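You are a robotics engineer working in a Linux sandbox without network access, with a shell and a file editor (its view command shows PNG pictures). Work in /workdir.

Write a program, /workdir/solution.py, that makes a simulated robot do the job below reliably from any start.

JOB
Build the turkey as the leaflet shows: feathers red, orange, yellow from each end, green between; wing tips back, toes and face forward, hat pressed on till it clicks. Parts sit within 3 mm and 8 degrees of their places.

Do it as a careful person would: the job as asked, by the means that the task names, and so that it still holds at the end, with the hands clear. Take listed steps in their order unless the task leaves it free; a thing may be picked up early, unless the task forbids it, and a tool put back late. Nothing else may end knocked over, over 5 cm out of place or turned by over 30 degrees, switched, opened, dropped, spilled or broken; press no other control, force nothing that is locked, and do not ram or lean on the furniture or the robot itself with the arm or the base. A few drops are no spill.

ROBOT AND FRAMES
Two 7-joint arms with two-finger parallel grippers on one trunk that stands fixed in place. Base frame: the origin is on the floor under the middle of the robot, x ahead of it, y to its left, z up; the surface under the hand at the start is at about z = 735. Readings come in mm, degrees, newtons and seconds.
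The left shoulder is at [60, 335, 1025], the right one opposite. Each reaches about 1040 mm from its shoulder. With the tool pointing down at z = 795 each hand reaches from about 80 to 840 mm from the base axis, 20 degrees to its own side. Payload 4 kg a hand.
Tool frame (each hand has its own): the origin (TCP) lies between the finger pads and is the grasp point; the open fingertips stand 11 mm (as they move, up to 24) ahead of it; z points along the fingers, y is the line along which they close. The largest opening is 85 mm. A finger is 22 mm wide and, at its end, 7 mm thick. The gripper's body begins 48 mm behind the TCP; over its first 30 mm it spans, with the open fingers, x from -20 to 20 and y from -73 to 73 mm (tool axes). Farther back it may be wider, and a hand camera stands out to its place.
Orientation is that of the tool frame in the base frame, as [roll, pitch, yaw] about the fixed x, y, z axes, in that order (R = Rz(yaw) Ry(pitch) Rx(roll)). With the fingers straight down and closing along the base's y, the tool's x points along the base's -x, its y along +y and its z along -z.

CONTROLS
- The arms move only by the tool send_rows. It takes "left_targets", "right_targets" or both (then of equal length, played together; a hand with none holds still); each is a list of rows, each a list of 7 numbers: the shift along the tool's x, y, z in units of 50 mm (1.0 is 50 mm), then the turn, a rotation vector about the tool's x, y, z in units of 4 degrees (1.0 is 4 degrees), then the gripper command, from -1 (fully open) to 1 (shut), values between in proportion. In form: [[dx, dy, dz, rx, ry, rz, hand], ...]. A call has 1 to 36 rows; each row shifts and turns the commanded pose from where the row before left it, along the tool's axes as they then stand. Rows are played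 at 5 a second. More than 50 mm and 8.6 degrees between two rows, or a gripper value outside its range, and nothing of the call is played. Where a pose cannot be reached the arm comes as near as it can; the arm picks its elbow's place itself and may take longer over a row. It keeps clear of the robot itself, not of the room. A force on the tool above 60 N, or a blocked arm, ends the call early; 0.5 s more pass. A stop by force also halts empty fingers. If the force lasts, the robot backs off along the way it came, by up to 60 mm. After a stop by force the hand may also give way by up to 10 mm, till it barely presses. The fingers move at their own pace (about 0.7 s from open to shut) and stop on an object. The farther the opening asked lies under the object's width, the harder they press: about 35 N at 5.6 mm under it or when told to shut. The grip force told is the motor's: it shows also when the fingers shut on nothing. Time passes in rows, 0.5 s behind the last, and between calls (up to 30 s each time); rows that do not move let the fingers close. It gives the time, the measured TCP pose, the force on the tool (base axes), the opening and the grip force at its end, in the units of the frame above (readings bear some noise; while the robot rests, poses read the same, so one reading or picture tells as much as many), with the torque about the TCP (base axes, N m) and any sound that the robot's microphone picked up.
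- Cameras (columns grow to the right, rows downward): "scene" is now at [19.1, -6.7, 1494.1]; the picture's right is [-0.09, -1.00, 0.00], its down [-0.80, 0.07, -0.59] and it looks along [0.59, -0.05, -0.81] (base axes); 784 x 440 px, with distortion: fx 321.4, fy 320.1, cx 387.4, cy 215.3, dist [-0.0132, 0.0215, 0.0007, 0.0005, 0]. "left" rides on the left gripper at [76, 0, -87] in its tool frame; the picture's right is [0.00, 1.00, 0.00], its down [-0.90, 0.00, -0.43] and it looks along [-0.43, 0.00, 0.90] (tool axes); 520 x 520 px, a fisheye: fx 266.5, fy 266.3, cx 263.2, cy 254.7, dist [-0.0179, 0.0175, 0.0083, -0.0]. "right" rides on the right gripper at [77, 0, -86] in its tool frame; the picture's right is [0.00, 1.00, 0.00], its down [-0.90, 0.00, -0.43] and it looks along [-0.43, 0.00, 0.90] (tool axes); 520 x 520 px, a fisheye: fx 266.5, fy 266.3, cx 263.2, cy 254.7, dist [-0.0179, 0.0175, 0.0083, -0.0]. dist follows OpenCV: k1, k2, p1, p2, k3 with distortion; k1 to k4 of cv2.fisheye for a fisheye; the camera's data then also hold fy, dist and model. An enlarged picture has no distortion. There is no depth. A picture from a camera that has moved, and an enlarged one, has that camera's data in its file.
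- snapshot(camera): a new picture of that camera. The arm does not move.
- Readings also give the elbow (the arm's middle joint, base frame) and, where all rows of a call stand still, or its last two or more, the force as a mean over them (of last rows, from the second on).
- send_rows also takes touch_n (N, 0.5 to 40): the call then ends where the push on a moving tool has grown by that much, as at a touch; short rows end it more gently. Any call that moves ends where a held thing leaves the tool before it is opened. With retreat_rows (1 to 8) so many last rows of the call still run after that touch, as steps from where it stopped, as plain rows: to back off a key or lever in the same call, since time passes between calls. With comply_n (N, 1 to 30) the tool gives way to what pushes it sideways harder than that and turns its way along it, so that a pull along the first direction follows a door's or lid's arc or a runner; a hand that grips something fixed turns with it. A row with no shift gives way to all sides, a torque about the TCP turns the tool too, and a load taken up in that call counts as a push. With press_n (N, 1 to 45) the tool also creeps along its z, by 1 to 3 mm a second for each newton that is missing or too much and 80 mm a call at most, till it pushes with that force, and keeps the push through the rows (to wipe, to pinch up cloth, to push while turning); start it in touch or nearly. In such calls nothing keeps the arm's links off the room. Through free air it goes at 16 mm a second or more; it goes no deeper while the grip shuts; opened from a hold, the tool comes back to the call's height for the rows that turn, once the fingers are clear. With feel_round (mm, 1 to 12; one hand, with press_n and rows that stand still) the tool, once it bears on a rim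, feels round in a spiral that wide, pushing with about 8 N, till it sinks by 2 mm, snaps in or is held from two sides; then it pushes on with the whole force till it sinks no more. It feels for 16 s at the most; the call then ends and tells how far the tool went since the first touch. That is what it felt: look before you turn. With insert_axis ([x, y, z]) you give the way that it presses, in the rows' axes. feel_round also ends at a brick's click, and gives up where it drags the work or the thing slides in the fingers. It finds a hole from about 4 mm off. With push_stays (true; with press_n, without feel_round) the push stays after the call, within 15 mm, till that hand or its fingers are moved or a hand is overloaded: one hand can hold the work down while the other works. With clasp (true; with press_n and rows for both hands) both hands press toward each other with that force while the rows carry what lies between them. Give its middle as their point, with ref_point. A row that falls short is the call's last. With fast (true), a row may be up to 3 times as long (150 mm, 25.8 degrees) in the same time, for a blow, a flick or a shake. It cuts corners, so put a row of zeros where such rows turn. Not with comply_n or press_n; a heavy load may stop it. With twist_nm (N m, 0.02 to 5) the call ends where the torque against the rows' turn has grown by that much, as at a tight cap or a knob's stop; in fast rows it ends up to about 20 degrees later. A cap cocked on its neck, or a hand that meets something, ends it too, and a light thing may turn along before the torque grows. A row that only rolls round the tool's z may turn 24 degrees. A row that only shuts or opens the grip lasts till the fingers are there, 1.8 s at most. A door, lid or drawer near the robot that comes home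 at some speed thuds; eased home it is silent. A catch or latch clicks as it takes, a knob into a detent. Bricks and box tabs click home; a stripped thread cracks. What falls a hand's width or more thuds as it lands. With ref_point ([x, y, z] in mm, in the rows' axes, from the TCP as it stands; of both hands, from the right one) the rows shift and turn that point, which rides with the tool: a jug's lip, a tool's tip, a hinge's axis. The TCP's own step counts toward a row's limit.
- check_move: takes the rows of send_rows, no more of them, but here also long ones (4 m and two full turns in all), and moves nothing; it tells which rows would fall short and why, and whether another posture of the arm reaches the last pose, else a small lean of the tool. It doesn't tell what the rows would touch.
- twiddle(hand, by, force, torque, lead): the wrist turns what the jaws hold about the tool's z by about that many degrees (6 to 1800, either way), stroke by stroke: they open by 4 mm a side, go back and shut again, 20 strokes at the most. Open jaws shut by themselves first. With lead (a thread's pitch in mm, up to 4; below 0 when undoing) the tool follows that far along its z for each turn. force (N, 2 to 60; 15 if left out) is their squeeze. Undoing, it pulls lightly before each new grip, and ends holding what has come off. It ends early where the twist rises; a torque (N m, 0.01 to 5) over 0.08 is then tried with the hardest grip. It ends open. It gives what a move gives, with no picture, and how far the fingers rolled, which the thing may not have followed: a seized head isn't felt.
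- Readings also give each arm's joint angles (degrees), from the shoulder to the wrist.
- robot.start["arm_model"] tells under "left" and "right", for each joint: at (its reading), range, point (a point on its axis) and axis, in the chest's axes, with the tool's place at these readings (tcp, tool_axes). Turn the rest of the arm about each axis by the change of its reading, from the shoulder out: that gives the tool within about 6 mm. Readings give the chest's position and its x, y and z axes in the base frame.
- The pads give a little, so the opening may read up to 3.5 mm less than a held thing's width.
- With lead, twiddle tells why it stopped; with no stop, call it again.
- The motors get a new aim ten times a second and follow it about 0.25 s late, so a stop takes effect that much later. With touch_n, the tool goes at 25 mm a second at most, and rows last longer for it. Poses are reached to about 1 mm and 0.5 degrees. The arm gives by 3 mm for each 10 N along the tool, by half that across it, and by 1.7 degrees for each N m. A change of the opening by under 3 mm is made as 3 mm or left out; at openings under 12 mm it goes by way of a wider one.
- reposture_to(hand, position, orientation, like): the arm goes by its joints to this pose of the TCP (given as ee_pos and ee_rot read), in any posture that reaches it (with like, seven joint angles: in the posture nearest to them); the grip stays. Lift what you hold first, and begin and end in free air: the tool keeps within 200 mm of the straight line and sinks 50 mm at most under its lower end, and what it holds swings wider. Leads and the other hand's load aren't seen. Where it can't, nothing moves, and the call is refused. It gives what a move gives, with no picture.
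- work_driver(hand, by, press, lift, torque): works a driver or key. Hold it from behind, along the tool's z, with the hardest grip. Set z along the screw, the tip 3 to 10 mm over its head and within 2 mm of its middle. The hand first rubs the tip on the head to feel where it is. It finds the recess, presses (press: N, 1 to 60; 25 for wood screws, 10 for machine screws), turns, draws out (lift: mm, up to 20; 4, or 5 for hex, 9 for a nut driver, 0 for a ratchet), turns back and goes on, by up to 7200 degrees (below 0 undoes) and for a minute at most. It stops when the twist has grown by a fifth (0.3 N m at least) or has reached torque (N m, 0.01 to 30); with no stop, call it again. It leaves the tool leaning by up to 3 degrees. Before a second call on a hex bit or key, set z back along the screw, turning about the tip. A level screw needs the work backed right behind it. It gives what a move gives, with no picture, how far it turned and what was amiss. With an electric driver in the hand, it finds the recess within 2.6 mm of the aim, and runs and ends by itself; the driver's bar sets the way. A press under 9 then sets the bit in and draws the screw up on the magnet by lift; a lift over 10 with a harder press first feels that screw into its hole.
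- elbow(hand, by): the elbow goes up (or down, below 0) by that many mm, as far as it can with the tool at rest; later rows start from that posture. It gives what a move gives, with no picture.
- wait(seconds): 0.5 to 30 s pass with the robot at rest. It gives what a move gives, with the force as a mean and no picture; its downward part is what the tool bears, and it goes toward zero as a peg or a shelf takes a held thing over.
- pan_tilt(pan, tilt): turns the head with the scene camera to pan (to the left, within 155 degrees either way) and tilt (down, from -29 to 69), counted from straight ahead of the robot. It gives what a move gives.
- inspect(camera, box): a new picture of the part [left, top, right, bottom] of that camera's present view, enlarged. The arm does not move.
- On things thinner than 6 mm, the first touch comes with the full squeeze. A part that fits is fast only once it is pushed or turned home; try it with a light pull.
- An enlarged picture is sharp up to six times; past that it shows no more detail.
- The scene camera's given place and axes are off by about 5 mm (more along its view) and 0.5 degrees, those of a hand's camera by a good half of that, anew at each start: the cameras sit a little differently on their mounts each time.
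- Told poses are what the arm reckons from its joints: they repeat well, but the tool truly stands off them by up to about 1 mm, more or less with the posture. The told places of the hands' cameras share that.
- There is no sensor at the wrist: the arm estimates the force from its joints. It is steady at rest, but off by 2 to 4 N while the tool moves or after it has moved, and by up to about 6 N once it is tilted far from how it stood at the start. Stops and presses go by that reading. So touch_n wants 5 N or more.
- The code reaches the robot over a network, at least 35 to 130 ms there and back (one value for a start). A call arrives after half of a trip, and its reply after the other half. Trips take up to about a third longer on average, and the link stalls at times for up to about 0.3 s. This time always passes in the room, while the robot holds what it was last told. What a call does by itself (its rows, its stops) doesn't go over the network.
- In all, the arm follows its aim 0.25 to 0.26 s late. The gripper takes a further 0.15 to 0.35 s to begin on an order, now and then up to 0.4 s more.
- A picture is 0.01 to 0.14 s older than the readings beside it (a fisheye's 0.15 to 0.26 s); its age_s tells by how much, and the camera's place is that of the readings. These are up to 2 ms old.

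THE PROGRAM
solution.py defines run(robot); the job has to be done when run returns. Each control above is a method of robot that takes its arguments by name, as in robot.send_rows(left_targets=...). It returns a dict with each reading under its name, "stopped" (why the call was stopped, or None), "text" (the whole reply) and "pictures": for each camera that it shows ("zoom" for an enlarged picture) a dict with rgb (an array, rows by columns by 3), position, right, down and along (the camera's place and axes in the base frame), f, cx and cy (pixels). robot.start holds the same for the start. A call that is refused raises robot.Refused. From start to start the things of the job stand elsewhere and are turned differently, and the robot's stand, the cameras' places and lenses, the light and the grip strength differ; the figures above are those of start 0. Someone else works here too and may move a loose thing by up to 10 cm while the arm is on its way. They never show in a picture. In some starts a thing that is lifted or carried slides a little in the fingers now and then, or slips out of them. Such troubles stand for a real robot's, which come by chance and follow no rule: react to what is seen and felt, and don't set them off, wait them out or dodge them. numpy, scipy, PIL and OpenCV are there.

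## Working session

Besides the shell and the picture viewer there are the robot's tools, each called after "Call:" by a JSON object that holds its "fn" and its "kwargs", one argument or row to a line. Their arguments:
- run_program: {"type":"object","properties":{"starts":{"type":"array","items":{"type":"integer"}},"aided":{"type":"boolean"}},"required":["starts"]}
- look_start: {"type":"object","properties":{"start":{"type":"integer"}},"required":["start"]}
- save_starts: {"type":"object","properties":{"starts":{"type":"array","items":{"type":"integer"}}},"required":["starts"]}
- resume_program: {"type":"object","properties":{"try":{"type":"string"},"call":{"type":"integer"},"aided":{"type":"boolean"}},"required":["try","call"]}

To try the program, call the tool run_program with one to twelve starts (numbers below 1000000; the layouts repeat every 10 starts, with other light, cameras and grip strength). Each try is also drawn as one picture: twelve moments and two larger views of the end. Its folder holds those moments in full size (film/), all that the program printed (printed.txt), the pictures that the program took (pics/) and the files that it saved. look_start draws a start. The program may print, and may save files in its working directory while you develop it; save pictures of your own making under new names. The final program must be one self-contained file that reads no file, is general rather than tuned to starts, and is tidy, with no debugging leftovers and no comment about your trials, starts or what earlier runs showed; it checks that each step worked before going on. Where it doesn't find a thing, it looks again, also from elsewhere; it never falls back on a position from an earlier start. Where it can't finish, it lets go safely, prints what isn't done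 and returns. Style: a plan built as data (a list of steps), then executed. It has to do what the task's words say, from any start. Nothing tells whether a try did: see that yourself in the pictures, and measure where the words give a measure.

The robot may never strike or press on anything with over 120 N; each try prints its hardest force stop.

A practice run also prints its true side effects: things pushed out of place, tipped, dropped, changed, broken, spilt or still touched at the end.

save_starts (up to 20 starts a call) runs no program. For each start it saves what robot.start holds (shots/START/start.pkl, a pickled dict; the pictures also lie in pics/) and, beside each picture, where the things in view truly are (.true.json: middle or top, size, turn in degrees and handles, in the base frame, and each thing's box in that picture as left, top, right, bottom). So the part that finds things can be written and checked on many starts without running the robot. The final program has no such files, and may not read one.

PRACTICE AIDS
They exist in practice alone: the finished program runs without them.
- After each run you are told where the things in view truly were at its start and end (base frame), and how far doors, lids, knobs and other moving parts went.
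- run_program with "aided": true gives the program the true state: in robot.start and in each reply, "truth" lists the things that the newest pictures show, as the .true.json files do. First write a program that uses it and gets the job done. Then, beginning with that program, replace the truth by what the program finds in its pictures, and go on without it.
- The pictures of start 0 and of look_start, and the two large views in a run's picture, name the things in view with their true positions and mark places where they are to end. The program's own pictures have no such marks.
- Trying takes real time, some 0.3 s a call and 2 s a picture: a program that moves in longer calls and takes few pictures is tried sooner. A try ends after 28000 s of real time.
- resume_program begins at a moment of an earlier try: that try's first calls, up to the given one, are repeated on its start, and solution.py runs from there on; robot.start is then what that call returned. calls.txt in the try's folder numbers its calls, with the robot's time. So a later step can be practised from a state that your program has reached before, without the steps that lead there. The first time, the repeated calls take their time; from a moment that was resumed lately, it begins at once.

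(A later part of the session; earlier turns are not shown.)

```bash
cd /workdir && ls && wc -l src/*.py && cat dev/mk.sh && cat dev/debug.py
```

```text
dev
pics
runs
shots
solution.py
src
start0
    86 src/a_geometry.py
   158 src/b_mesh.py
   218 src/c_parts.py
   387 src/d_vision.py
   229 src/e_arm.py
   247 src/f_planning.py
    46 src/g_leaflet.py
   101 src/h_eyes.py
   216 src/i_bench.py
   231 src/j_crew.py
   439 src/k_builder.py
  2358 total
#!/bin/bash
cd /workdir; cat src/*.py dev/debug.py $@ > solution.py; python -c "import ast;ast.parse(open('solution.py').read())"


# ---- development only
import pickle, time, traceback, sys
LOGF=open('log.txt','w');SHOT=[0];T0=time.time();NC=[0];LASTV={};BLD=[None]
np.set_printoptions(suppress=True,precision=1,linewidth=200)
def say(*a): print(*a,file=LOGF,flush=True)
def rgb_of(view): return np.clip(np.exp(view.tones@np.linalg.inv(TONE_AXES).T)-20,0,255).astype(np.uint8)
def record(tag,views,scene,marked,extra=None):
    SHOT[0]+=1
    if extra and 'built' in extra:
        keep=[i for i,t in enumerate(scene) if t.kind.name!='limb'];extra=dict(extra,prior=[extra['prior'][i] for i in keep])
    scene=[t for t in scene if t.kind.name!='limb']
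    def nm(t):
        if t.kind.name in('pads','holders','hand'): return (t.kind.name,float(abs(t.kind.mesh.vertices[:,1]).min()*2 if t.kind.name=='pads' else 0))
        return 'full rack' if t.kind is FULL_RACK else t.kind.name
    pickle.dump(dict(tag=tag,views=[(cv2.imencode('.jpg',rgb_of(v),[1,97,cv2.IMWRITE_JPEG_SAMPLING_FACTOR,cv2.IMWRITE_JPEG_SAMPLING_FACTOR_444])[1],v.pose,v.f,v.centre,v.spread) for v in views],
        scene=[(nm(t),t.pose) for t in scene],marked=[scene.index(t) for t in marked if t in scene],extra=extra),open(f'v{SHOT[0]:03d}.pkl','wb'))
    return SHOT[0]
def wrap_method(cls,name,before=None,after=None,failed=None):
    old=getattr(cls,name)
    def new(self,*a,**k):
        t=time.process_time()
        c=before(self,*a,**k) if before else None
        try: r=old(self,*a,**k)
        except Setback as e:
            if failed: failed(self,e,c,*a,**k)
            raise
        if after: after(self,r,c,*a,**k)
        return r
    setattr(cls,name,new)
def after_call(self,r,c,control,**k):
    NC[0]+=1
    snd=[l for l in r.get('text','').split('\n') if any(w in l.lower() for w in('sound','click','thud','heard'))]
    if r.get('stopped') or snd: say(f'    call {NC[0]} {control} stopped={str(r.get("stopped"))[:110]}',snd[:2] or '')
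wrap_method(Link,'call',after=after_call)
wrap_method(Camera,'enlarge',after=lambda s,r,c,*a:LASTV.__setitem__(s.name,r))
wrap_method(Camera,'calibrate',after=lambda s,r,c:say('calib',s.name,r,difference(np.eye(4),s.fix)))
def sh(p): return f'({p[0,3]:.0f},{p[1,3]:.0f},{p[2,3]:.0f} h{heading(p):.0f}'+(f' t{tilt(p):.0f})' if tilt(p)>1 else ')')
def tl(p):
    az,ln=azimuth_and_lean(p);return f'({p[0,3]:.0f},{p[1,3]:.0f},{p[2,3]:.0f} az{az:.0f} ln{norm(ln):.0f})'
def now(): return f'call {NC[0]} t={BLD[0].link.reply["time_s"]:.0f} real={time.time()-T0:.0f}'
wrap_method(Crew,'__init__',after=lambda s,r,c,*a:BLD.__setitem__(0,s))
wrap_method(Bench,'search',after=lambda s,r,c,v:say('search v',record('search',[v],s.things,s.things),'missing',[k.name for k in SEARCH_ORDER if s.missing(k)]))
wrap_method(Bench,'review',before=lambda s,v:{t:t.pose for t in s.things},after=lambda s,r,c,v:say('review v',record('review',[v],s.things,s.things),[(t.kind.name,sh(t.pose)) for t in s.things if t not in c or norm(difference(c[t],t.pose))>2][:8]))
wrap_method(Bench,'guesses',after=lambda s,r,c,k,v,h:say(' guesses v',record('guesses',[v],s.things+h+r,r),k.name,[sh(t.pose) for t in r],now()))
wrap_method(Bench,'choose_site',after=lambda s,r,c:say('site',sh(s.site),[t.kind.name for t in s.in_the_way(s.site)]))
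LASTR=[None]
_recognise=recognise
def recognise(kind,views,*a,**k):
    r=_recognise(kind,views,*a,**k);LASTR[0]=(r,views)
    RATED.append(r);del RATED[:-40]
    return r
RATED=[]
def after_examine(s,r,c,g):
    views=LASTR[0][1];best=max(RATED[-3:],key=lambda m:m[0])
    say(' examine v',record('examine',views,s.bench.things+[best[1]],[best[1]]),g.kind.name,sh(g.pose),'->',r and sh(r.pose),f'{best[0]:.2f}',now())
wrap_method(Crew,'examine',after=after_examine)
wrap_method(Builder,'do',before=lambda s,st:say(f'== {st.name} {now()}'))
def after_locate(s,r,c,arm,part):
    sc=s.bench.things+arm.gripper;v=LASTV[arm.side]
    say(f'  locate v{record("locate",[v],sc,[part],dict(prior=c))} {part.kind.name} {sh(part.pose)} moved {part.middle-apply(c,part.kind.mesh.middle)} {gap(part.kind,c,part.pose)[1]:.0f}deg s={support(part,[v],sc):.2f} r={RATED[0][0] if RATED else 0:.2f}',r or '')
wrap_method(Crew,'locate',before=lambda s,arm,part:(RATED.clear(),part.pose.copy())[1],after=after_locate,failed=after_locate)
def before_measure(s,part,*a): return {t:t.pose.copy() for t in s.bench.things}
def after_measure(s,r,c,part,views,sc,frame,spread,widest,at):
    B=s.bench
    n=record('measure',views,sc,[part]+B.turkey,dict(prior=[c.get(t,t.pose) for t in sc],frame=frame,spread=spread,widest=widest,built={k:sc.index(t) for k,t in B.built.items()}))
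    o=f'  measure v{n} part {difference(frame,part.pose@inverse(c[part])@frame)} s='+'/'.join(f'{support(part,[v],sc):.2f}' for v in views)
    if at:
        L=B.turkey[0];o+=f' log {difference(c[L],L.pose)[[0,1,2,5]]} s='+'/'.join(f'{support(L,[v],sc):.2f}' for v in views)
    say(o)
wrap_method(Crew,'measure',before=before_measure,after=after_measure)
def after_leg(s,r,c,part,target):
    if not r: return say(f' no leg {part.kind.name} {sh(part.pose)} cpu={time.process_time()-c:.0f}')
    leg,g=r;say(f' leg {part.kind.name} {sh(part.pose)} -> {leg.step.name if leg.step else sh(leg.pose)} {"".join(x.arm.side[0] for x in g[::2])} c={cost_of(g):.1f} w={g[0].width} {tl(g[0].tool)} {tl(g[-1].tool)} cpu={time.process_time()-c:.0f} call {NC[0]}')
wrap_method(Builder,'next_leg',before=lambda *a:time.process_time(),after=after_leg)
wrap_method(Builder,'take',after=lambda s,r,c,p,g,tool:say(f'  take off={difference(tool,g.arm.pose)} w={g.arm.width} F={g.arm.force}'))
wrap_method(Builder,'push',after=lambda s,r,c,arm,t,st:say(f'  push short={r:.1f} F={arm.force} w={arm.width} off={difference(s.tool_for(arm,t,0),arm.pose)}'))
wrap_method(Builder,'check',after=lambda s,r,c,arm,p,st:say('  misfit',np.array(s.bench.misfit(p,st))))
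wrap_method(Builder,'best_drag',after=lambda s,r,c,*a:say('  DRAG',r[0].side,tl(r[1]),r[2]))
wrap_method(Builder,'hand_over',before=lambda s,g,t:say('  HANDOVER',tl(g.tool),tl(t.tool)))
wrap_method(Builder,'tap',after=lambda s,r,c,*a:say('  TAP',r.side))
wrap_method(Builder,'put_down',before=lambda s,arm:say('  PUT DOWN',arm.side,now()))
wrap_method(Builder,'recover',before=lambda s:say('RECOVER',now()))
_print=print
def print(*a,**k):
    if 'file' not in k and sys.exc_info()[1] and not isinstance(sys.exc_info()[1],Setback): say('EXC',traceback.format_exc()[-900:])
    _print(*a,**k)
wrap_method(Crew,'second_eye',after=lambda s,r,c,arm,*a:say('  second eye',tl(s.other(arm).pose)))
_fit_turkey=Crew.fit_turkey;LASTVIEWS=[None]
wrap_method(Crew,'fit_turkey',before=lambda s,v,sc:LASTVIEWS.__setitem__(0,v))
def after_inspect(s,r,c):
    B=s.bench;v=LASTVIEWS[0]
    say('inspect v',record('inspect',v,B.things,B.turkey),[(st.name,bool(p)) for st,p in r.items()],now())
    say('   ',' '.join(f'{st.name[:2]+st.name[-4:]}:{support(B.built[st.name],v,B.things):.2f}/{math.hypot(*B.misfit(B.built[st.name],st)[:2]):.1f}' for st in PLAN[1:] if st.name in B.built))
wrap_method(Crew,'inspect',after=after_inspect)
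_si=Setback.__init__
def _init(self,*a):
    _si(self,*a);say('SETBACK',*a,now() if BLD[0] else '',[f'{f.name}' for f in traceback.extract_stack()[-12:-1] if f.name not in('new','__init__')])
Setback.__init__=_init
_run=run
def run(robot):
    try: _run(robot)
    except Exception as e:
        say('EXC',repr(e),[f'{f.name}:{f.lineno}' for f in traceback.extract_tb(e.__traceback__) if f.name!='new']);print('EXC',repr(e)[:200])
    say('end',now())
MOST_SETBACKS=12
wrap_method(Crew,'stow',before=lambda s,arm:say('  STOW',arm.side,arm.link.reply[arm.side+'_joint angles']) if not arm.parked and NC[0]>4 else 0)
import io
KINDS_={k.name:k for k in [LOG,BLOCK,FOOT,BEAD,BODY,WING,COLLAR,HEAD,HAT,RACK,LEAFLET,*FEATHERS.values()]}
class P_(pickle.Pickler):
    def persistent_id(s,o):
        if isinstance(o,Kind): return ('k',o.name)
        if isinstance(o,Step): return ('s',PLAN.index(o))
        if isinstance(o,np.ndarray) and o.size>20000: return ('z',o.shape)
        if o is BLD[0].link.robot: return ('r',)
        if isinstance(o,type) and o.__name__ in globals() and globals()[o.__name__] is o: return ('c',o.__name__)
def dump_state(s,*a):
    with open(f'{"s" if a else "r"}{NC[0]}.pkl','wb') as f: P_(f).dump(s)
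def load_state(path,robot):
    class U(pickle.Unpickler):
        def persistent_load(s,p): return {'k':lambda:KINDS_[p[1]],'s':lambda:PLAN[p[1]],'z':lambda:np.zeros(p[1],np.float32),'r':lambda:robot,'c':lambda:globals()[p[1]]}[p[0]]()
    return U(open(path,'rb')).load()
wrap_method(Builder,'do',before=dump_state)
wrap_method(Builder,'recover',before=dump_state)
RESUME=None;CHAOS={};CUR=[None]
wrap_method(Builder,'do',before=lambda s,st:CUR.__setitem__(0,st.name))
_binit=Builder.__init__
def _b(s,robot):
    if not RESUME: return _binit(s,robot)
    s.__dict__.update(load_state(f'/workdir/runs/{RESUME[0]}/{"r" if len(RESUME)>2 else "s"}{RESUME[1]}.pkl',robot).__dict__);BLD[0]=s;NC[0]=RESUME[1]
    if len(RESUME)>2: s.recover()
Builder.__init__=_b
_travel=Crew.travel
def travel(s,arm,goal,alone=True):
    if arm.load and alone and CUR[0] in CHAOS:
        share=CHAOS.pop(CUR[0]);s.park(s.other(arm));poses=[arm.pose]
        for g in route(arm,goal,s.bench.without(arm.load.part)): poses+=arm.glide(poses[-1],g)
        arm.play(poses[1:max(int(len(poses)*share),3)]);say('CHAOS drop at',tl(arm.pose));arm.open_to(85)
        part,arm.load=arm.load.part,None;raise Lost(part,'was dropped on purpose')
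    return _travel(s,arm,goal,alone)
Crew.travel=travel
wrap_method(Builder,'press',after=lambda s,r,c,arm,t,k:say('  pressed',arm.force,difference(s.tool_for(arm,t,0),arm.pose)))
```

```bash
cd /workdir && cat src/k_builder.py
```

```text
# ----------------------------------------------------------------------------- doing the work

MOST_SETBACKS = 30


@dataclass
class Target:
    """Where a part is to go: to the seat of a step, or else to a pose on the table."""
    step: Step = None
    pose: np.ndarray = None


class Builder(Crew):
    """Carries out the steps of the plan."""

    # --- choosing how to move a part

    def goal_of(self, target):
        """The part's pose when it is let go, the direction in which it gets there, and from how far."""
        if not target.step:
            return target.pose, -UP, 0.0
        step, seat = target.step, self.bench.seat_of(target.step)
        push = seat[:3, :3] @ step.push
        return shift(*-push * step.drop) @ seat, push, step.depth - step.drop

    def origin(self, part):
        return Place(part.kind, part.pose, self.bench.way_out(part), PICK_GAPE, self.bench.without(part))

    def destination(self, part, target):
        goal, push, depth = self.goal_of(target)
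        return Place(part.kind, goal, -push * (depth + STANDOFF), RELEASE_GAPE, self.bench.without(part))

    def berth(self, arm, part, target, holds):
        """At the turkey, the hand's camera is best in front."""
        return Berth(arm, self.destination(part, target), holds, -self.bench.site[:3, 1] * bool(target.step))

    def direct(self, part, target):
        """The grasps of the best single carry to the target, or None."""
        holds, origin = holds_of(part.kind), self.origin(part)
        berths = [self.berth(arm, part, target, holds) for arm in self.arms]
        for rocks in ((0,), (-14, -7, 7, 14)):
            found = [best_carry(Berth(berth.arm, origin, holds, rocks=rocks), berth, 16) for berth in berths]
            if any(found):
                return min(filter(None, found), key=cost_of)
        return None

    def stopover(self, part, target, limit):
        """The best stop on the table from which one carry gets to the target, with the grasps that get there.

        With no target, it is the stop at which the part stands most nearly upright.
        """
        kind, best = part.kind, None
        holds = holds_of(kind, not (target and part.upright))
        rests = [rest for rest, firmness in kind.rests if firmness > 6.5 and (not target or tilt(rest) < 1)]
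        finals = [self.berth(arm, part, target, holds_of(kind)) for arm in self.arms] if target else [None]
        for arm in self.arms:
            source = Berth(arm, self.origin(part), holds, rocks=(0, -7, 7, -14, 14))
            for final, rest in itertools.product(finals, rests if np.isfinite(source.costs).any() else []):
                spot = self.bench.free_spot(part, (arm, final.arm) if final else self.arms)
                for yaw in yaws_of(kind, rest, 30):
                    stop = Target(pose=standing(kind, rest, yaw, spot, TABLE))
                    rest_of_way = tilt(rest) / 6 if gap(kind, part.pose, stop.pose)[1] > 55 else np.inf
                    if final:
                        place = Place(kind, stop.pose, UP * LIFT, PICK_GAPE, self.bench.without(part))
                        onward = best_carry(Berth(final.arm, place, final.holds), final, limit)
                        rest_of_way = cost_of(onward) if onward else np.inf
                    if grasps := rest_of_way < limit and best_carry(source, self.berth(arm, part, stop, holds),
                                                                    limit - rest_of_way):
                        best, limit = (stop, grasps), cost_of(grasps) + rest_of_way - 0.2
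        return best

    def handover(self, part, target):
        """The grasps with which one hand passes the part to the other, which takes it to the target; or None."""
        found = []
        for giver, taker in itertools.permutations(self.arms):
            source = Berth(giver, self.origin(part), holds_of(part.kind, True))
            found.append(best_handover(source, self.berth(taker, part, target, holds_of(part.kind)),
                                       self.bench.free_spot(part, self.arms), self.bench.without(part)))
        return min(filter(None, found), key=cost_of, default=None)

    def next_leg(self, part, target):
        """Where to take the part next on its way to the target, and the grasps for that; None if no grasp gets at it."""
        grasps = self.direct(part, target)
        cost = cost_of(grasps) if grasps else 30
        if leg := cost > 8 and self.stopover(part, target, cost - 5):
            return leg
        if grasps := grasps or self.handover(part, target):
            return target, grasps
        if all(best_hold(self.berth(arm, part, target, holds_of(part.kind))) is None for arm in self.arms):
            raise Setback(f"there is no room for the hand at the {part.kind.name}'s place")
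        return self.stopover(part, None, 50)

    def best_drag(self, part):
        """The arm, the tool's pose with its shut tips on the part, and the shift that gets the part into the open."""
        body, others, boxes = part.cloud, clouds(self.bench.without(part)), gripper_boxes(0)
        centre, spot = body.mean(0)[:2], self.bench.free_spot(part, self.arms)
        top = np.r_[centre, body[np.argsort(norm(body[:, :2] - centre))[:len(body) // 8], 2].max()]
        hindrances, shares = cKDTree(others[others[:, 2] > body[:, 2].min() + 3]), np.linspace(0, 1, 8)
        ways = []
        for bearing, length in itertools.product(range(0, 360, 20), (60, 120)):
            way = apply(turn(z=bearing), length * X)
            gaps = [hindrances.query(body[::3] + share * way)[0].min() for share in shares]
            if min(gaps) > min(gaps[0] - 1, 8) and inside_by(self.bench.mat, top + way) > min(inside_by(self.bench.mat, top), 90):
                ways.append((norm(centre + way[:2] - spot) - 2 * min(gaps[-1], 80), way))
        tools = np.array([tool_pose(top, azimuth, apply(turn(z=bearing), lean * X)[:2]) @ shift(z=-fingertip(0))
                          for lean in (8, 20, 35, 50) for bearing in range(0, 360, 30) for azimuth in range(0, 360, 30)])
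        for (_, way), arm in itertools.product(sorted(ways, key=lambda way: way[0]), self.arms):
            slack = np.min([arm.slack(shift(*step) @ tools) for step in (0 * way, 30 * UP, way, way + 30 * UP)], 0)
            for tool in tools[(slack > 2) & (height(tools, boxes).min(1) > 0)]:
                if all(room(others, shift(*share * way) @ tool, boxes, 6).min() > 4 for share in shares):
                    return arm, tool, way
        raise Lost(part, "can't be got at where it lies")

    # --- taking parts

    def take(self, part, grasp, tool):
        """Comes down on the part from where the hand hovers, and shuts the jaws on it."""
        arm = grasp.arm
        self.travel(arm, tool @ shift(z=-HOVER), alone=False)
        arm.move(tool @ shift(z=-25), tool, pace=0.3, touch_n=10)
        gape = arm.opening
        arm.open_to(0)
        if abs(arm.width - grasp.width + 0.5) > 3:
            arm.open_to(gape)
            raise Setback(f"the jaws did not shut squarely on the {part.kind.name}")
        askew = gap(part.kind, part.pose, tool @ grasp.grip)[1]
        arm.load = Load(part, grasp.grip, grasp.width, 0.4 + askew / 2)

    def pick(self, part, grasp):
        """Takes the part from where it lies; False if it turns out to lie so that it needs another grasp."""
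        arm, expected = grasp.arm, part.pose
        arm.opening = grasp.opening
        self.travel(arm, grasp.tool @ shift(z=-HOVER))
        self.locate(arm, part)
        tool, place = part.pose @ inverse(expected) @ grasp.tool, self.origin(part)
        if norm(difference(grasp.tool, tool)) > 22 or not place.admits(arm, tool, grasp.width, grasp.opening, 0.7):
            return False
        self.take(part, grasp, tool)
        if part in self.bench.rack:
            self.bench.rack.remove(part)
        arm.move(shift(*place.way_out) @ arm.pose, pace=0.3)
        return True

    def drag(self, part):
        """Slides a part that no grasp gets at into the open, under the fingertips."""
        arm, tool, way = self.best_drag(part)
        arm.opening = 0
        self.travel(arm, shift(z=30) @ tool)
        arm.play(arm.glide(arm.pose, shift(z=-8) @ tool, 0.1), touch_n=6)
        arm.play(arm.glide(arm.pose, shift(*way) @ arm.pose, 0.2), press_n=7, insert_axis=(-UP @ tool[:3, :3]).tolist())
        arm.move(shift(*way + 30 * UP) @ tool, pace=0.4)
        part.pose = shift(*way) @ part.pose

    def gauge(self, arm, focus, at_turkey):
        """Finds how the held part sits in the jaws, and where the turkey stands; whether they both show."""
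        load = arm.load
        views, scene = self.views_of(arm, focus)
        shown = self.measure(load.part, views, scene, arm.pose @ shift(z=12), (2, 0.3, 2, load.skew, 3, load.skew),
                             (5, 0.3, 5, load.skew, 9, load.skew), at_turkey)
        tell_apart(load.part, views, scene)
        load.grip = inverse(arm.pose) @ load.part.pose
        return shown > SEEN and (not at_turkey or support(joined(self.bench.turkey), views, scene) > SEEN)

    def hand_over(self, give, take):
        giver, taker, part = give.arm, take.arm, give.arm.load.part
        self.travel(giver, give.tool)
        if not self.gauge(giver, part.middle, False):
            raise Setback(f"the {part.kind.name} does not show in the hand")

        def taking():
            return part.kind.nearest(part.pose, take.tool @ take.grip) @ inverse(take.grip)

        taker.opening = min(take.width + PICK_GAPE, FULL_WIDTH)
        self.travel(taker, taking() @ shift(z=-HOVER), alone=False)
        shown = self.measure(part, *self.views_of(taker, part.middle), giver.pose @ shift(z=12),
                             (2, 2, 2, 1, 2, 1), (5, 1, 5, 1, 9, 1), False)
        if shown < SEEN or not hands_clear(give, take, inverse(giver.pose) @ taking(), 2):
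            raise Setback(f"the {part.kind.name} can't be passed from hand to hand")
        self.take(part, take, taking())
        self.release(giver)
        self.park(giver)

    # --- placing parts

    def tool_for(self, arm, target, short):
        """The tool's pose that has the held part so many mm short of the target."""
        part, (goal, push, _) = arm.load.part, self.goal_of(target)
        return shift(*-push * short) @ part.kind.nearest(goal, part.pose) @ inverse(arm.load.grip)

    def line_up(self, arm, target):
        """Brings the held part just short of the target, by eye; the table will level a part that hangs askew."""
        part = arm.load.part
        for _ in range(5):
            goal, push, depth = self.goal_of(target)
            if not self.gauge(arm, (goal[:3, 3] - push * depth + part.middle) / 2, bool(target.step)):
                raise Setback(f"the {part.kind.name} or its place does not show as it should")
            wanted = self.tool_for(arm, target, depth + STANDOFF)
            off = difference(arm.pose, wanted)
            if norm(off[:3]) < 4 and norm(off[3:]) < 3:
                return
            place, width = self.destination(part, target), arm.load.width
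            if not place.admits(arm, self.tool_for(arm, target, 0), width, width + RELEASE_GAPE, 0.1):
                raise Setback(f"the {part.kind.name} has shifted too far in the fingers")
            self.travel(arm, wanted, alone=False)
            if not target.step:
                return
        raise Setback(f"the {part.kind.name} does not line up")

    def push(self, arm, target, start):
        """Pushes the held part from start mm short of the target till it is there or meets something.

        Gives how far short it is then. A push from the side may shove the turkey along, so that is checked by eye.
        """
        _, direction, _ = self.goal_of(target)
        arm.play([self.tool_for(arm, target, short) for short in np.linspace(start, -1, int(start / 2) + 3)[1:]], touch_n=8)
        if direction[2] > -0.98 and not self.gauge(arm, arm.load.part.middle, True):
            return np.inf
        return direction @ (self.tool_for(arm, target, 0)[:3, 3] - arm.pose[:3, 3])

    def insert(self, arm, target):
        """Lines the held part up and pushes it home; if it catches, backs out and looks again, also from the side."""
        goal, direction, depth = self.goal_of(target)
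        may_tap = bool(target.step and target.step.mouth)
        for attempt in range(4):
            if target.step and (attempt or may_tap):
                point = apply(goal, target.step.mouth) if may_tap else goal[:3, 3]
                self.second_eye(arm, point - direction * depth, self.tool_for(arm, target, 0))
            self.line_up(arm, target)
            lined_up = self.tool_for(arm, target, depth + STANDOFF)
            arm.move(self.tool_for(arm, target, depth + 4), pace=0.3)
            short = self.push(arm, target, depth + 4)
            if 2.5 < short < depth - 5:
                short = self.push(arm, target, short)
            if short < (2.5 if target.step and not may_tap else 9):
                return
            arm.move(lined_up, pace=0.3)
        raise Setback(f"the {arm.load.part.kind.name} does not go in")

    def press(self, arm, target, clicks):
        """Presses the held part on, harder and harder, till one more click than so many has been heard."""
        axis = self.goal_of(target)[1] @ arm.pose[:3, :3]
        for force in (15, 30, 45):
            if self.link.clicks == clicks:
                arm.play([arm.pose] * 8, press_n=force, insert_axis=axis.tolist())
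        if self.link.clicks == clicks:
            arm.move(self.tool_for(arm, target, target.step.depth + STANDOFF), pace=0.3)
            raise Setback(f"the {target.step.name} did not click")
        self.bench.clicked.add(target.step)

    def release(self, arm):
        arm.load = None
        arm.open_to(arm.width + RELEASE_GAPE)
        arm.move(arm.pose @ shift(z=-0.7 * HOVER), pace=0.4)

    def put_down(self, arm):
        """Sets what the arm holds on an open spot, however it sits in the fingers, and lets go."""
        load, kind = arm.load, arm.load.part.kind
        spot, holds = self.bench.free_spot(load.part, [arm]), Holds(inverse(load.grip)[None], np.array([load.width]), np.zeros(1))
        options = [(40.0, placed(arm.pose, np.r_[spot, arm.pose[2, 3] + TABLE - load.part.cloud[:, 2].min()]))]
        for (rest, firmness), lift in itertools.product(kind.rests, (0, 4)):
            for yaw in yaws_of(kind, rest, 30):
                place = Place(kind, standing(kind, rest, yaw, spot, TABLE + lift), UP * LIFT, RELEASE_GAPE, [])
                grasp = Berth(arm, place, holds).grasp(0)
                options.append((grasp.cost + lift + 30 / firmness + tilt(rest) / 30, grasp.tool))
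        tool = min(options, key=lambda option: option[0])[1]
        self.travel(arm, shift(z=70) @ tool)
        arm.play(arm.glide(arm.pose, tool, 0.1), touch_n=7)
        load.part.pose = shift(z=TABLE - load.part.cloud[:, 2].min()) @ load.part.pose
        self.release(arm)

    def bring(self, part, target):
        """Gets the part to the target, by way of stops on the table or the other hand if need be; gives the arm."""
        for _ in range(10):
            leg, grasps = self.next_leg(part, target) or (None, None)
            if not leg:
                self.drag(part)
            elif self.pick(part, grasps[0]):
                if len(grasps) > 2:
                    self.hand_over(*grasps[1:3])
                arm, clicks, (_, direction, depth) = grasps[-1].arm, self.link.clicks, self.goal_of(leg)
                self.travel(arm, shift(*-direction * (depth + STANDOFF)) @ grasps[-1].tool)
                self.insert(arm, leg)
                if leg.step and leg.step.clicks:
                    self.press(arm, leg, clicks)
                if not leg.step:
                    part.pose = leg.pose
                self.release(arm)
                if leg is target:
                    return arm
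        raise Setback(f"no hold gets the {part.kind.name} to its place")

    def tap(self, part, step):
        """Pushes a part that hangs short of its seat home, with a fingertip on either side of the peg; gives the arm."""
        seat, straddle = self.bench.seat_of(step), 14
        direction, point = seat[:3, :3] @ step.push, apply(seat, step.mouth)
        tips, around = gripper_kinds(straddle)[0].mesh.vertices, clouds(self.bench.without(part))
        options = []
        for arm, flip, roll, lean in itertools.product(self.arms, (0, 180), (0, 20, 35), (30, 45)):
            tool = seat @ turn(x=roll) @ turn(y=-lean * step.push[0]) @ turn(z=flip) @ DOWN
            ahead = apply(tool, tips) @ direction
            tool = shift(*point + direction - apply(tool, tips[ahead > ahead.max() - 0.4]).mean(0)) @ tool
            slack = min(arm.slack(tool), arm.slack(tool @ shift(z=-HOVER)))
            options.append((min(slack / 2, room(around, tool, gripper_boxes(straddle)).min()), arm, tool))
        _, arm, tool = max(options, key=lambda option: option[0])
        before = shift(*-direction * (step.depth + STANDOFF)) @ tool
        arm.opening = straddle
        self.travel(arm, before)
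        arm.play(arm.glide(before, tool, 0.07), touch_n=8)
        arm.move(shift(*-direction * 10) @ tool, shift(*-direction * 10) @ tool @ shift(z=-0.7 * HOVER), pace=0.4)
        return arm

    # --- the steps

    def check(self, arm, part, step):
        """Finds how a part that was just let go sits on the turkey."""
        views, scene = self.views_of(arm, part.middle)
        frame = part.kind.nearest(part.pose, self.bench.seat_of(step))
        if self.measure(part, views, scene, frame, step.play(1.5, 3), step.play(5, 8), True) < SEEN:
            raise Lost(part, "does not show at its place")
        tell_apart(part, views, scene)

    def lay_log(self, log):
        """Clears the site and sets the log down there."""
        bench = self.bench
        for part in bench.in_the_way(bench.site):
            if part in bench.loose and part not in bench.rack:
                arm = min(self.arms[::-1], key=lambda arm: norm(part.middle - arm.shoulder) > 650)
                self.bring(part, Target(pose=standing(part.kind, np.eye(4), heading(part.pose), bench.free_spot(part, [arm]), TABLE)))
        arm = self.bring(log, Target(pose=bench.site))
        self.locate(arm, log)
        self.tie_head(arm, log)

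    def seated(self, part, step):
        short, beside, angle = self.bench.misfit(part, step)
        return math.hypot(short, beside) < 2.5 and angle < 6.5

    def hangs(self, part, step):
        """Whether a part is on its peg, and could be pushed farther on."""
        short, beside, angle = self.bench.misfit(part, step)
        return step.mouth and 1.1 < short < step.depth and beside < 4 and angle < 15

    def build_in(self, part, step):
        """Brings a part to its seat unless it is there already, and finds how it sits."""
        if not (self.seated(part, step) or self.hangs(part, step)):
            arm = self.bring(part, Target(step))
            part.pose = shift(z=-step.drop) @ part.pose @ nudge(step.sag)
            self.check(arm, part, step)
        for _ in range(2):
            if self.hangs(part, step):
                arm = self.tap(part, step)
                part.pose = self.bench.seat_of(step) @ nudge(step.sag)
                self.check(arm, part, step)

    def do(self, step):
        """Carries out a step. A part that seems to sit badly counts as built until the turkey is looked over."""
        bench = self.bench
        if not any(thing.kind is step.kind for thing in bench.loose) and not self.seek(step.kind):
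            raise Missing(f"the {step.name} is nowhere to be seen")
        aim = (bench.seat_of(step) if step.host else bench.site)[:3, 3]
        part = min((thing for thing in bench.loose if thing.kind is step.kind), key=lambda thing: norm(thing.middle - aim))
        if not step.host:
            self.lay_log(part)
        elif not step.clicks:
            self.build_in(part, step)
        elif step not in bench.clicked:
            self.bring(part, Target(step))
        bench.loose.remove(part)
        bench.built[step.name] = part
        if step.host:
            part.pose = part.kind.nearest(part.pose, bench.seat_of(step))
            if not step.clicks and not self.seated(part, step):
                raise Setback(f"the {step.name} does not seem to sit well")

    def look_over(self):
        """Inspects the turkey. Parts that are amiss and can be got at count as not built; gives the names of the others."""
        bench, stuck = self.bench, []
        for step, part in reversed(self.inspect().items()):
            if step in bench.clicked or step.under in bench.built or len(bench.carried_by(step.name)) > 1:
                stuck.append(step.name)
            else:
                bench.last_loss = bench.built.pop(step.name).middle
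                bench.loose += [part] if part else []
        return stuck

    def free_hands(self):
        """Puts down whatever is held and takes both arms out of the way."""
        for arm in sorted(self.arms, key=lambda arm: bool(arm.load)):
            if arm.load:
                self.put_down(arm)
            elif not arm.parked and arm.slack(arm.pose @ shift(z=-50)) > 0:
                arm.play(arm.glide(arm.pose, arm.pose @ shift(z=-50), 0.4))
            self.park(arm)

    def recover(self):
        self.free_hands()
        for arm in self.arms:
            self.stow(arm)
        self.bench.review(self.overview())
        if len(self.bench.built) > 1:
            self.look_over()
        self.find_missing()

    def work(self):
        """Does the first step that isn't done, again and again; gives the names of what is not as it should be."""
        setbacks, shaken = 0, False
        while setbacks < MOST_SETBACKS:
            try:
                if not self.bench or self.bench.site is None:
                    self.take_stock()
                elif shaken:
                    self.recover()
                shaken = False
                for step in PLAN:
                    if step.name not in self.bench.built:
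                        self.do(step)
                stuck = self.look_over()
                if len(self.bench.built) == len(PLAN):
                    return stuck
            except (Setback, ValueError, IndexError, cv2.error) as setback:
                print(f"Setback: {setback}.")
                if isinstance(setback, Lost):
                    self.bench.forget(setback.part)
                shaken = True
            setbacks += 1
        return []


def run(robot):
    builder, amiss = Builder(robot), []
    try:
        amiss = builder.work()
    except Missing as reason:
        print(f"Stopped: {reason}.")
    finally:
        for _ in range(3):
            with contextlib.suppress(Setback):
                builder.free_hands()
    amiss += [step.name for step in PLAN if not builder.bench or step.name not in builder.bench.built]
    print(f"Not done: {', '.join(amiss)}." if amiss else "The turkey is built.")
```

```bash
cd /workdir && cat src/j_crew.py src/g_leaflet.py
```

```text
# ----------------------------------------------------------------------------- moving and looking

PARK_JOINTS = {"left": [-43, 2, -1, 106, 0, 72, 113], "right": [-49, 2, -6, 106, 0, 72, 113]}


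class Crew:
    """The two arms and the three cameras, at work among the things on the table."""

    def __init__(self, robot):
        self.link = Link(robot)
        self.arms = [Arm(self.link, side) for side in ("left", "right")]
        self.cameras = {arm: Camera(self.link, arm.side, arm) for arm in self.arms}
        self.head = self.bench = None

    # --- getting about

    def other(self, arm):
        return self.arms[1 - self.arms.index(arm)]

    def travel(self, arm, goal, alone=True):
        """Moves the arm, and what it holds, clear of everything to a pose; if alone, the other arm makes way first."""
        if alone:
            self.park(self.other(arm))
        things = (self.bench.without(arm.load.part) if arm.load else self.bench.things) + self.other(arm).gripper
        if arm.flipped and norm(difference(arm.pose, goal)) > 150:
            self.stow(arm)
        try:
            arm.move(*route(arm, goal, things))
        except Cornered:
            self.stow(arm)
            arm.move(*route(arm, goal, things))

    def park(self, *arms):
        for arm in arms:
            if not arm.parked:
                self.travel(arm, arm.park, alone=False)

    def stow(self, arm):
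        """Lifts the hand over everything and swings the arm by its joints into the posture from which it works."""
        if (rise := arm.park[2, 3] - arm.pose[2, 3]) > 20:
            arm.play(arm.glide(arm.pose, within_reach(arm, shift(z=rise) @ arm.pose), 0.7))
        angles = Rotation.from_matrix(arm.park[:3, :3]).as_euler("xyz", degrees=True)
        self.link.call("reposture_to", hand=arm.side, position=arm.park[:3, 3].tolist(), orientation=angles.tolist(),
                       like=PARK_JOINTS[arm.side])

    # --- taking stock

    def take_stock(self):
        """Finds the things on the table, finds out how the hands' cameras sit, and chooses where to build."""
        for arm in self.arms:
            self.stow(arm)
        self.link.call("pan_tilt", pan=-8, tilt=52)
        self.link.call("snapshot", camera="scene")
        self.head = Camera(self.link, "scene")
        self.bench = Bench(self.head.plain)
        self.bench.search(self.overview())
        for arm in self.arms:
            for x, y in ((330, 200), (400, 330), (380, 40)):
                self.travel(arm, tool_pose((x, y * arm.outward, 950), 30 * arm.outward))
                if self.cameras[arm].calibrate():
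                    break
        self.find_missing()
        self.bench.choose_site()

    def find_missing(self):
        for kind in SEARCH_ORDER:
            while self.bench.missing(kind) and self.seek(kind):
                pass

    def overview(self):
        self.park(*self.arms)
        return self.head.panorama(np.array(level(self.bench.mat, TABLE) + level(self.bench.mat, TABLE + 150)))

    def vantages(self, focus, points, elevation, distance):
        """The nearer arm that has a view of the points, and the poses from which it has; lower and farther if need be."""
        for lower, farther in ((0, 0), (15, 40), (25, 120), (30, 240)):
            for arm in sorted(self.arms, key=lambda arm: norm(focus - arm.shoulder)):
                if found := self.cameras[arm].vantages(focus, points, self.bench.things, max(elevation - lower, 30),
                                                       distance + farther):
                    return arm, found
        return None, []

    def look_from(self, arm, tool, focus, radius):
        arm.opening = FULL_WIDTH
        self.travel(arm, tool)
        return self.cameras[arm].look(focus, radius)

    def lookouts(self):
        """Views of the table and the hand that shows in them: from the head, then from above, patch by patch."""
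        yield self.overview(), []
        bench, loss = self.bench, np.r_[self.bench.last_loss[:2], TABLE]
        spots = np.array([(x, y, TABLE) for x in range(330, 1000, 190) for y in range(-660, 500, 190)], float)
        spots = sorted(spots[inside_by(bench.mat, spots) > -20], key=lambda spot: norm(spot - loss))
        for spot, elevation in [(loss, 80), (loss, 50)] + [(spot, 70) for spot in spots]:
            arm, vantages = self.vantages(spot, spot + level(circle(40, n=8) + circle(100, n=16), 25), elevation, 330)
            if vantages:
                yield self.look_from(arm, vantages[0][1], spot, 170), arm.gripper

    def examine(self, guess):
        """Looks closely at a supposed part from two sides; gives it as it truly lies, or None."""
        kind, bench = guess.kind, self.bench
        arm, vantages = self.vantages(guess.middle, guess.cloud[::len(kind.cloud) // 40], 60, 170 + kind.mesh.radius)
        if not vantages:
            return None
        aside = [vantage for vantage in vantages if abs(wrap(vantage[0] - vantages[0][0])) > 50]
        views = [self.look_from(arm, tool, guess.middle, kind.mesh.radius + 45) for _, tool in vantages[:1] + aside[:1]]
        return next(iter(bench.best_of(bench.matches(guess, views, []), SURE)), None)

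    def seek(self, kind):
        """Looks for a part everywhere, however it may lie; whether one was found."""
        bench, refuted = self.bench, []
        for view, hand in self.lookouts():
            if kind in FEATHERS.values() and not bench.rack:
                bench.find_rack(view)
                if bench.rack:
                    return True
                continue
            for guess in bench.guesses(kind, view, hand)[:2]:
                if all(norm(guess.middle - spot) > 20 for spot in refuted):
                    if part := self.examine(guess):
                        bench.loose.append(part)
                        return True
                    refuted.append(guess.middle)
        return False

    # --- looking closely

    def locate(self, arm, part):
        """Finds a part and its neighbours again with the hand that hovers over it."""
        bench, kind = self.bench, part.kind
        view, others = self.cameras[arm].look(part.middle, kind.mesh.radius + 70), bench.without(part) + arm.gripper
        if part in bench.rack:
            scene = others + [part]
            fit([view], [Play(bench.rack, shift(*part.middle), (8, 8, 0.1, 0.1, 0.1, 2))], scene, (20, 8, 3))
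            fit([view], [Play(bench.rack, shift(*part.middle), (1, 1, 0.1, 0.1, 0.1, 1)),
                         Play([part], part.pose, (0.3, 0.3, 0.2, 1, 1, 1))], scene, (3, 1.2))
            if support(bench.rack[0], [view], scene) < SEEN:
                raise Setback("the rack is not where it was seen")
            rating, seen = support(part, [view], scene), part
        elif part.upright and part.cloud[:, 2].min() < TABLE + 3:
            poses = upright_poses(kind, part.middle)
            poses = [pose for pose in poses if not kind.has_face or gap(kind, pose, part.pose)[1] < 90]
            rating, seen = recognise(kind, [view], poses, others, 30)
        else:
            views = [view, self.head.look(part.middle, kind.mesh.radius + 50)]
            rating, seen = max(bench.matches(part, views, arm.shape), key=lambda match: match[0], default=(0, part))
        if rating < (SEEN + SURE) / 2:
            raise Lost(part, "is not where it was seen")
        part.pose = kind.nearest(seen.pose, part.pose)
        for thing in bench.loose:
            if thing is not part and thing not in bench.rack and norm(thing.middle - part.middle) < 130:
                rating, seen = recognise(thing.kind, [view], [thing.pose], bench.without(thing) + arm.gripper, 20)
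                if rating > SURE:
                    thing.pose = seen.pose

    def tie_head(self, arm, part):
        """Finds how the head's camera sits, from a part whose place the hand's camera has just told."""
        view = self.head.look(part.middle, part.kind.mesh.radius + 25)
        scene = self.bench.things + arm.shape
        fit([view], [Play([part], part.pose, (0.01,) * 6)], scene, (25, 10, 4, 1.5))
        if support(part, [view], scene) > SURE:
            self.head.adopt(view, (1, 1, 2, 0.05, 0.05, 0.2))

    def views_of(self, arm, focus, radius=75):
        """Views of a point from this hand, from the head and from the other hand if it is out; and what is in them."""
        views, scene = [self.cameras[arm].look(focus, radius), self.head.look(focus, radius + 15)], self.bench.things
        other = self.other(arm)
        if not other.parked:
            views.append(replace(self.cameras[other].look(focus, radius), spread=(1.5, 1.5, 1.5, 0.3, 0.3, 0.3)))
            scene += other.shape
        return views, scene + arm.shape

    def fit_turkey(self, views, scene):
        """Follows the turkey as a whole, if it has slid a little."""
        turkey = self.bench.turkey
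        fit(views, [Play(turkey, turkey[0].pose, (6, 6, 0.3, 0.1, 0.1, 4))], scene, (14, 6))

    def measure(self, part, views, scene, frame, spread, widest, at_turkey):
        """Fits a part that is off by about spread, or at worst by widest; gives the share of its edges that show."""
        if at_turkey:
            self.fit_turkey(views, scene)
        else:
            views = steady(views)
        for _ in range(2):
            plays = self.bench.turkey_plays() if at_turkey else []
            fit(views, plays + [Play([part], frame, spread)], scene, (5, 2.5, 1.2))
            if not refit(part, views, scene, frame, widest):
                break
        return support(part, views, scene)

    def second_eye(self, arm, focus, reached):
        """Brings the other hand's camera to where it sees from the side what this arm does, up to the pose reached."""
        helper = self.other(arm)
        if helper.parked:
            points = clouds([arm.load.part] + self.bench.turkey)
            things = self.bench.things + arm.gripper + [Thing(thing.kind, reached) for thing in arm.gripper]
            for _, tool in self.cameras[helper].vantages(focus, points[norm(points - focus) < 24][::4], things, 25, 240):
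                apart = (helper.wrist(tool) - arm.wrist(arm.pose))[1] * helper.outward
                if apart > 130:
                    helper.opening = FULL_WIDTH
                    return self.travel(helper, tool, alone=False)
        return None

    def inspect(self):
        """Looks the turkey over from both sides. Gives the steps whose parts are amiss, with the parts still in sight."""
        bench, views, amiss = self.bench, [], {}
        log = bench.turkey[0].pose
        focus, front = apply(log, (0, 0, 90)), heading(log) - 90
        for arm in self.arms:
            vantages = self.cameras[arm].vantages(focus, np.array([focus]), bench.things[:1], 45, 330)
            if vantages:
                _, tool = min(vantages, key=lambda vantage: abs(wrap(vantage[0] - front + 35 * arm.outward)))
                views.append(replace(self.look_from(arm, tool, focus, 135), spread=(1, 1, 1, 0.25, 0.25, 0.25)))
        self.park(*self.arms)
        views.append(self.head.look(focus, 150))
        self.fit_turkey(views, bench.things)
        fit(views, bench.turkey_plays(), bench.things, (5, 2.5, 1.2))
        for step in PLAN[1:]:
            part = bench.built.get(step.name)
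            if part and evidence(part, views, bench.things)[1] > 60:
                if support(part, views, bench.things) < 0.55:
                    refit(part, views, bench.things, part.pose, step.play(5, 8))
                tell_apart(part, views, bench.things)
                short, beside, angle = bench.misfit(part, step)
                if support(part, views, bench.things) < SEEN:
                    amiss[step] = None
                elif math.hypot(short, beside) > 2.8 or angle > 7.5:
                    amiss[step] = part
        return amiss


# ----------------------------------------------------------------------------- the leaflet, as data


@dataclass(eq=False)
class Step:
    """A part goes to its seat on the host, the last depth mm of the way along the direction push.

    It is let go drop mm early and then settles by the nudge sag; it can be pushed on round the mouth of its hole.
    Once the part named under is on, it can't be taken off again.
    """
    name: str
    kind: Kind
    host: str = None
    seat: np.ndarray = None
    depth: float = 0.0
    push: tuple = (0, 0, -1)
    drop: float = 0.0
    sag: tuple = (0,) * 6
    mouth: tuple = None
    under: str = None
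    clicks: bool = False

    def play(self, along, about):
        """The spread of a part on its peg or in its hole: so many mm along it and degrees about it, and little else."""
        return np.r_[np.maximum(along * np.abs(self.push), 0.6), np.maximum(about * np.abs(self.push), 1.5)]


SIDES = (("right", -1), ("left", 1))
PLAN = [
    Step("log slice", LOG),
    Step("tail block", BLOCK, "log slice", shift(0, SLOT_Y, LOG_TOP - SLOT_DEPTH), SLOT_DEPTH),
    *(Step(f"feather {index + 1}", FEATHERS[FEATHER_COLOURS[index]], "tail block",
           socket(index) @ shift(z=FAN_RADIUS - SOCKET_DEPTH), SOCKET_DEPTH) for index in (0, 6, 1, 5, 2, 4, 3)),
    *(Step(f"{name} foot", FOOT, "log slice", shift(side * PEG_X, PEG_Y, LOG_TOP), 44, drop=6, under=f"{name} bead")
      for name, side in SIDES),
    *(Step(f"{name} bead", BEAD, "log slice", shift(side * PEG_X, PEG_Y, LOG_TOP + 10), 34, under="body")
      for name, side in SIDES),
    Step("body", BODY, "log slice", shift(0, PEG_Y, LOG_TOP + 28), 16),
    *(Step(f"{name} wing", WING, "body", shift(side * 35, 0, 12), 15, (-side, 0, 0),
           sag=(0, -1.9, 0, -6, 0, 0), mouth=(6 * side, 0, 18)) for name, side in SIDES),
    Step("collar", COLLAR, "body", shift(z=56), 22, under="head"),
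    Step("head", HEAD, "body", shift(z=64), 14),
    Step("hat", HAT, "head", shift(z=51), 9, clicks=True),
]
```

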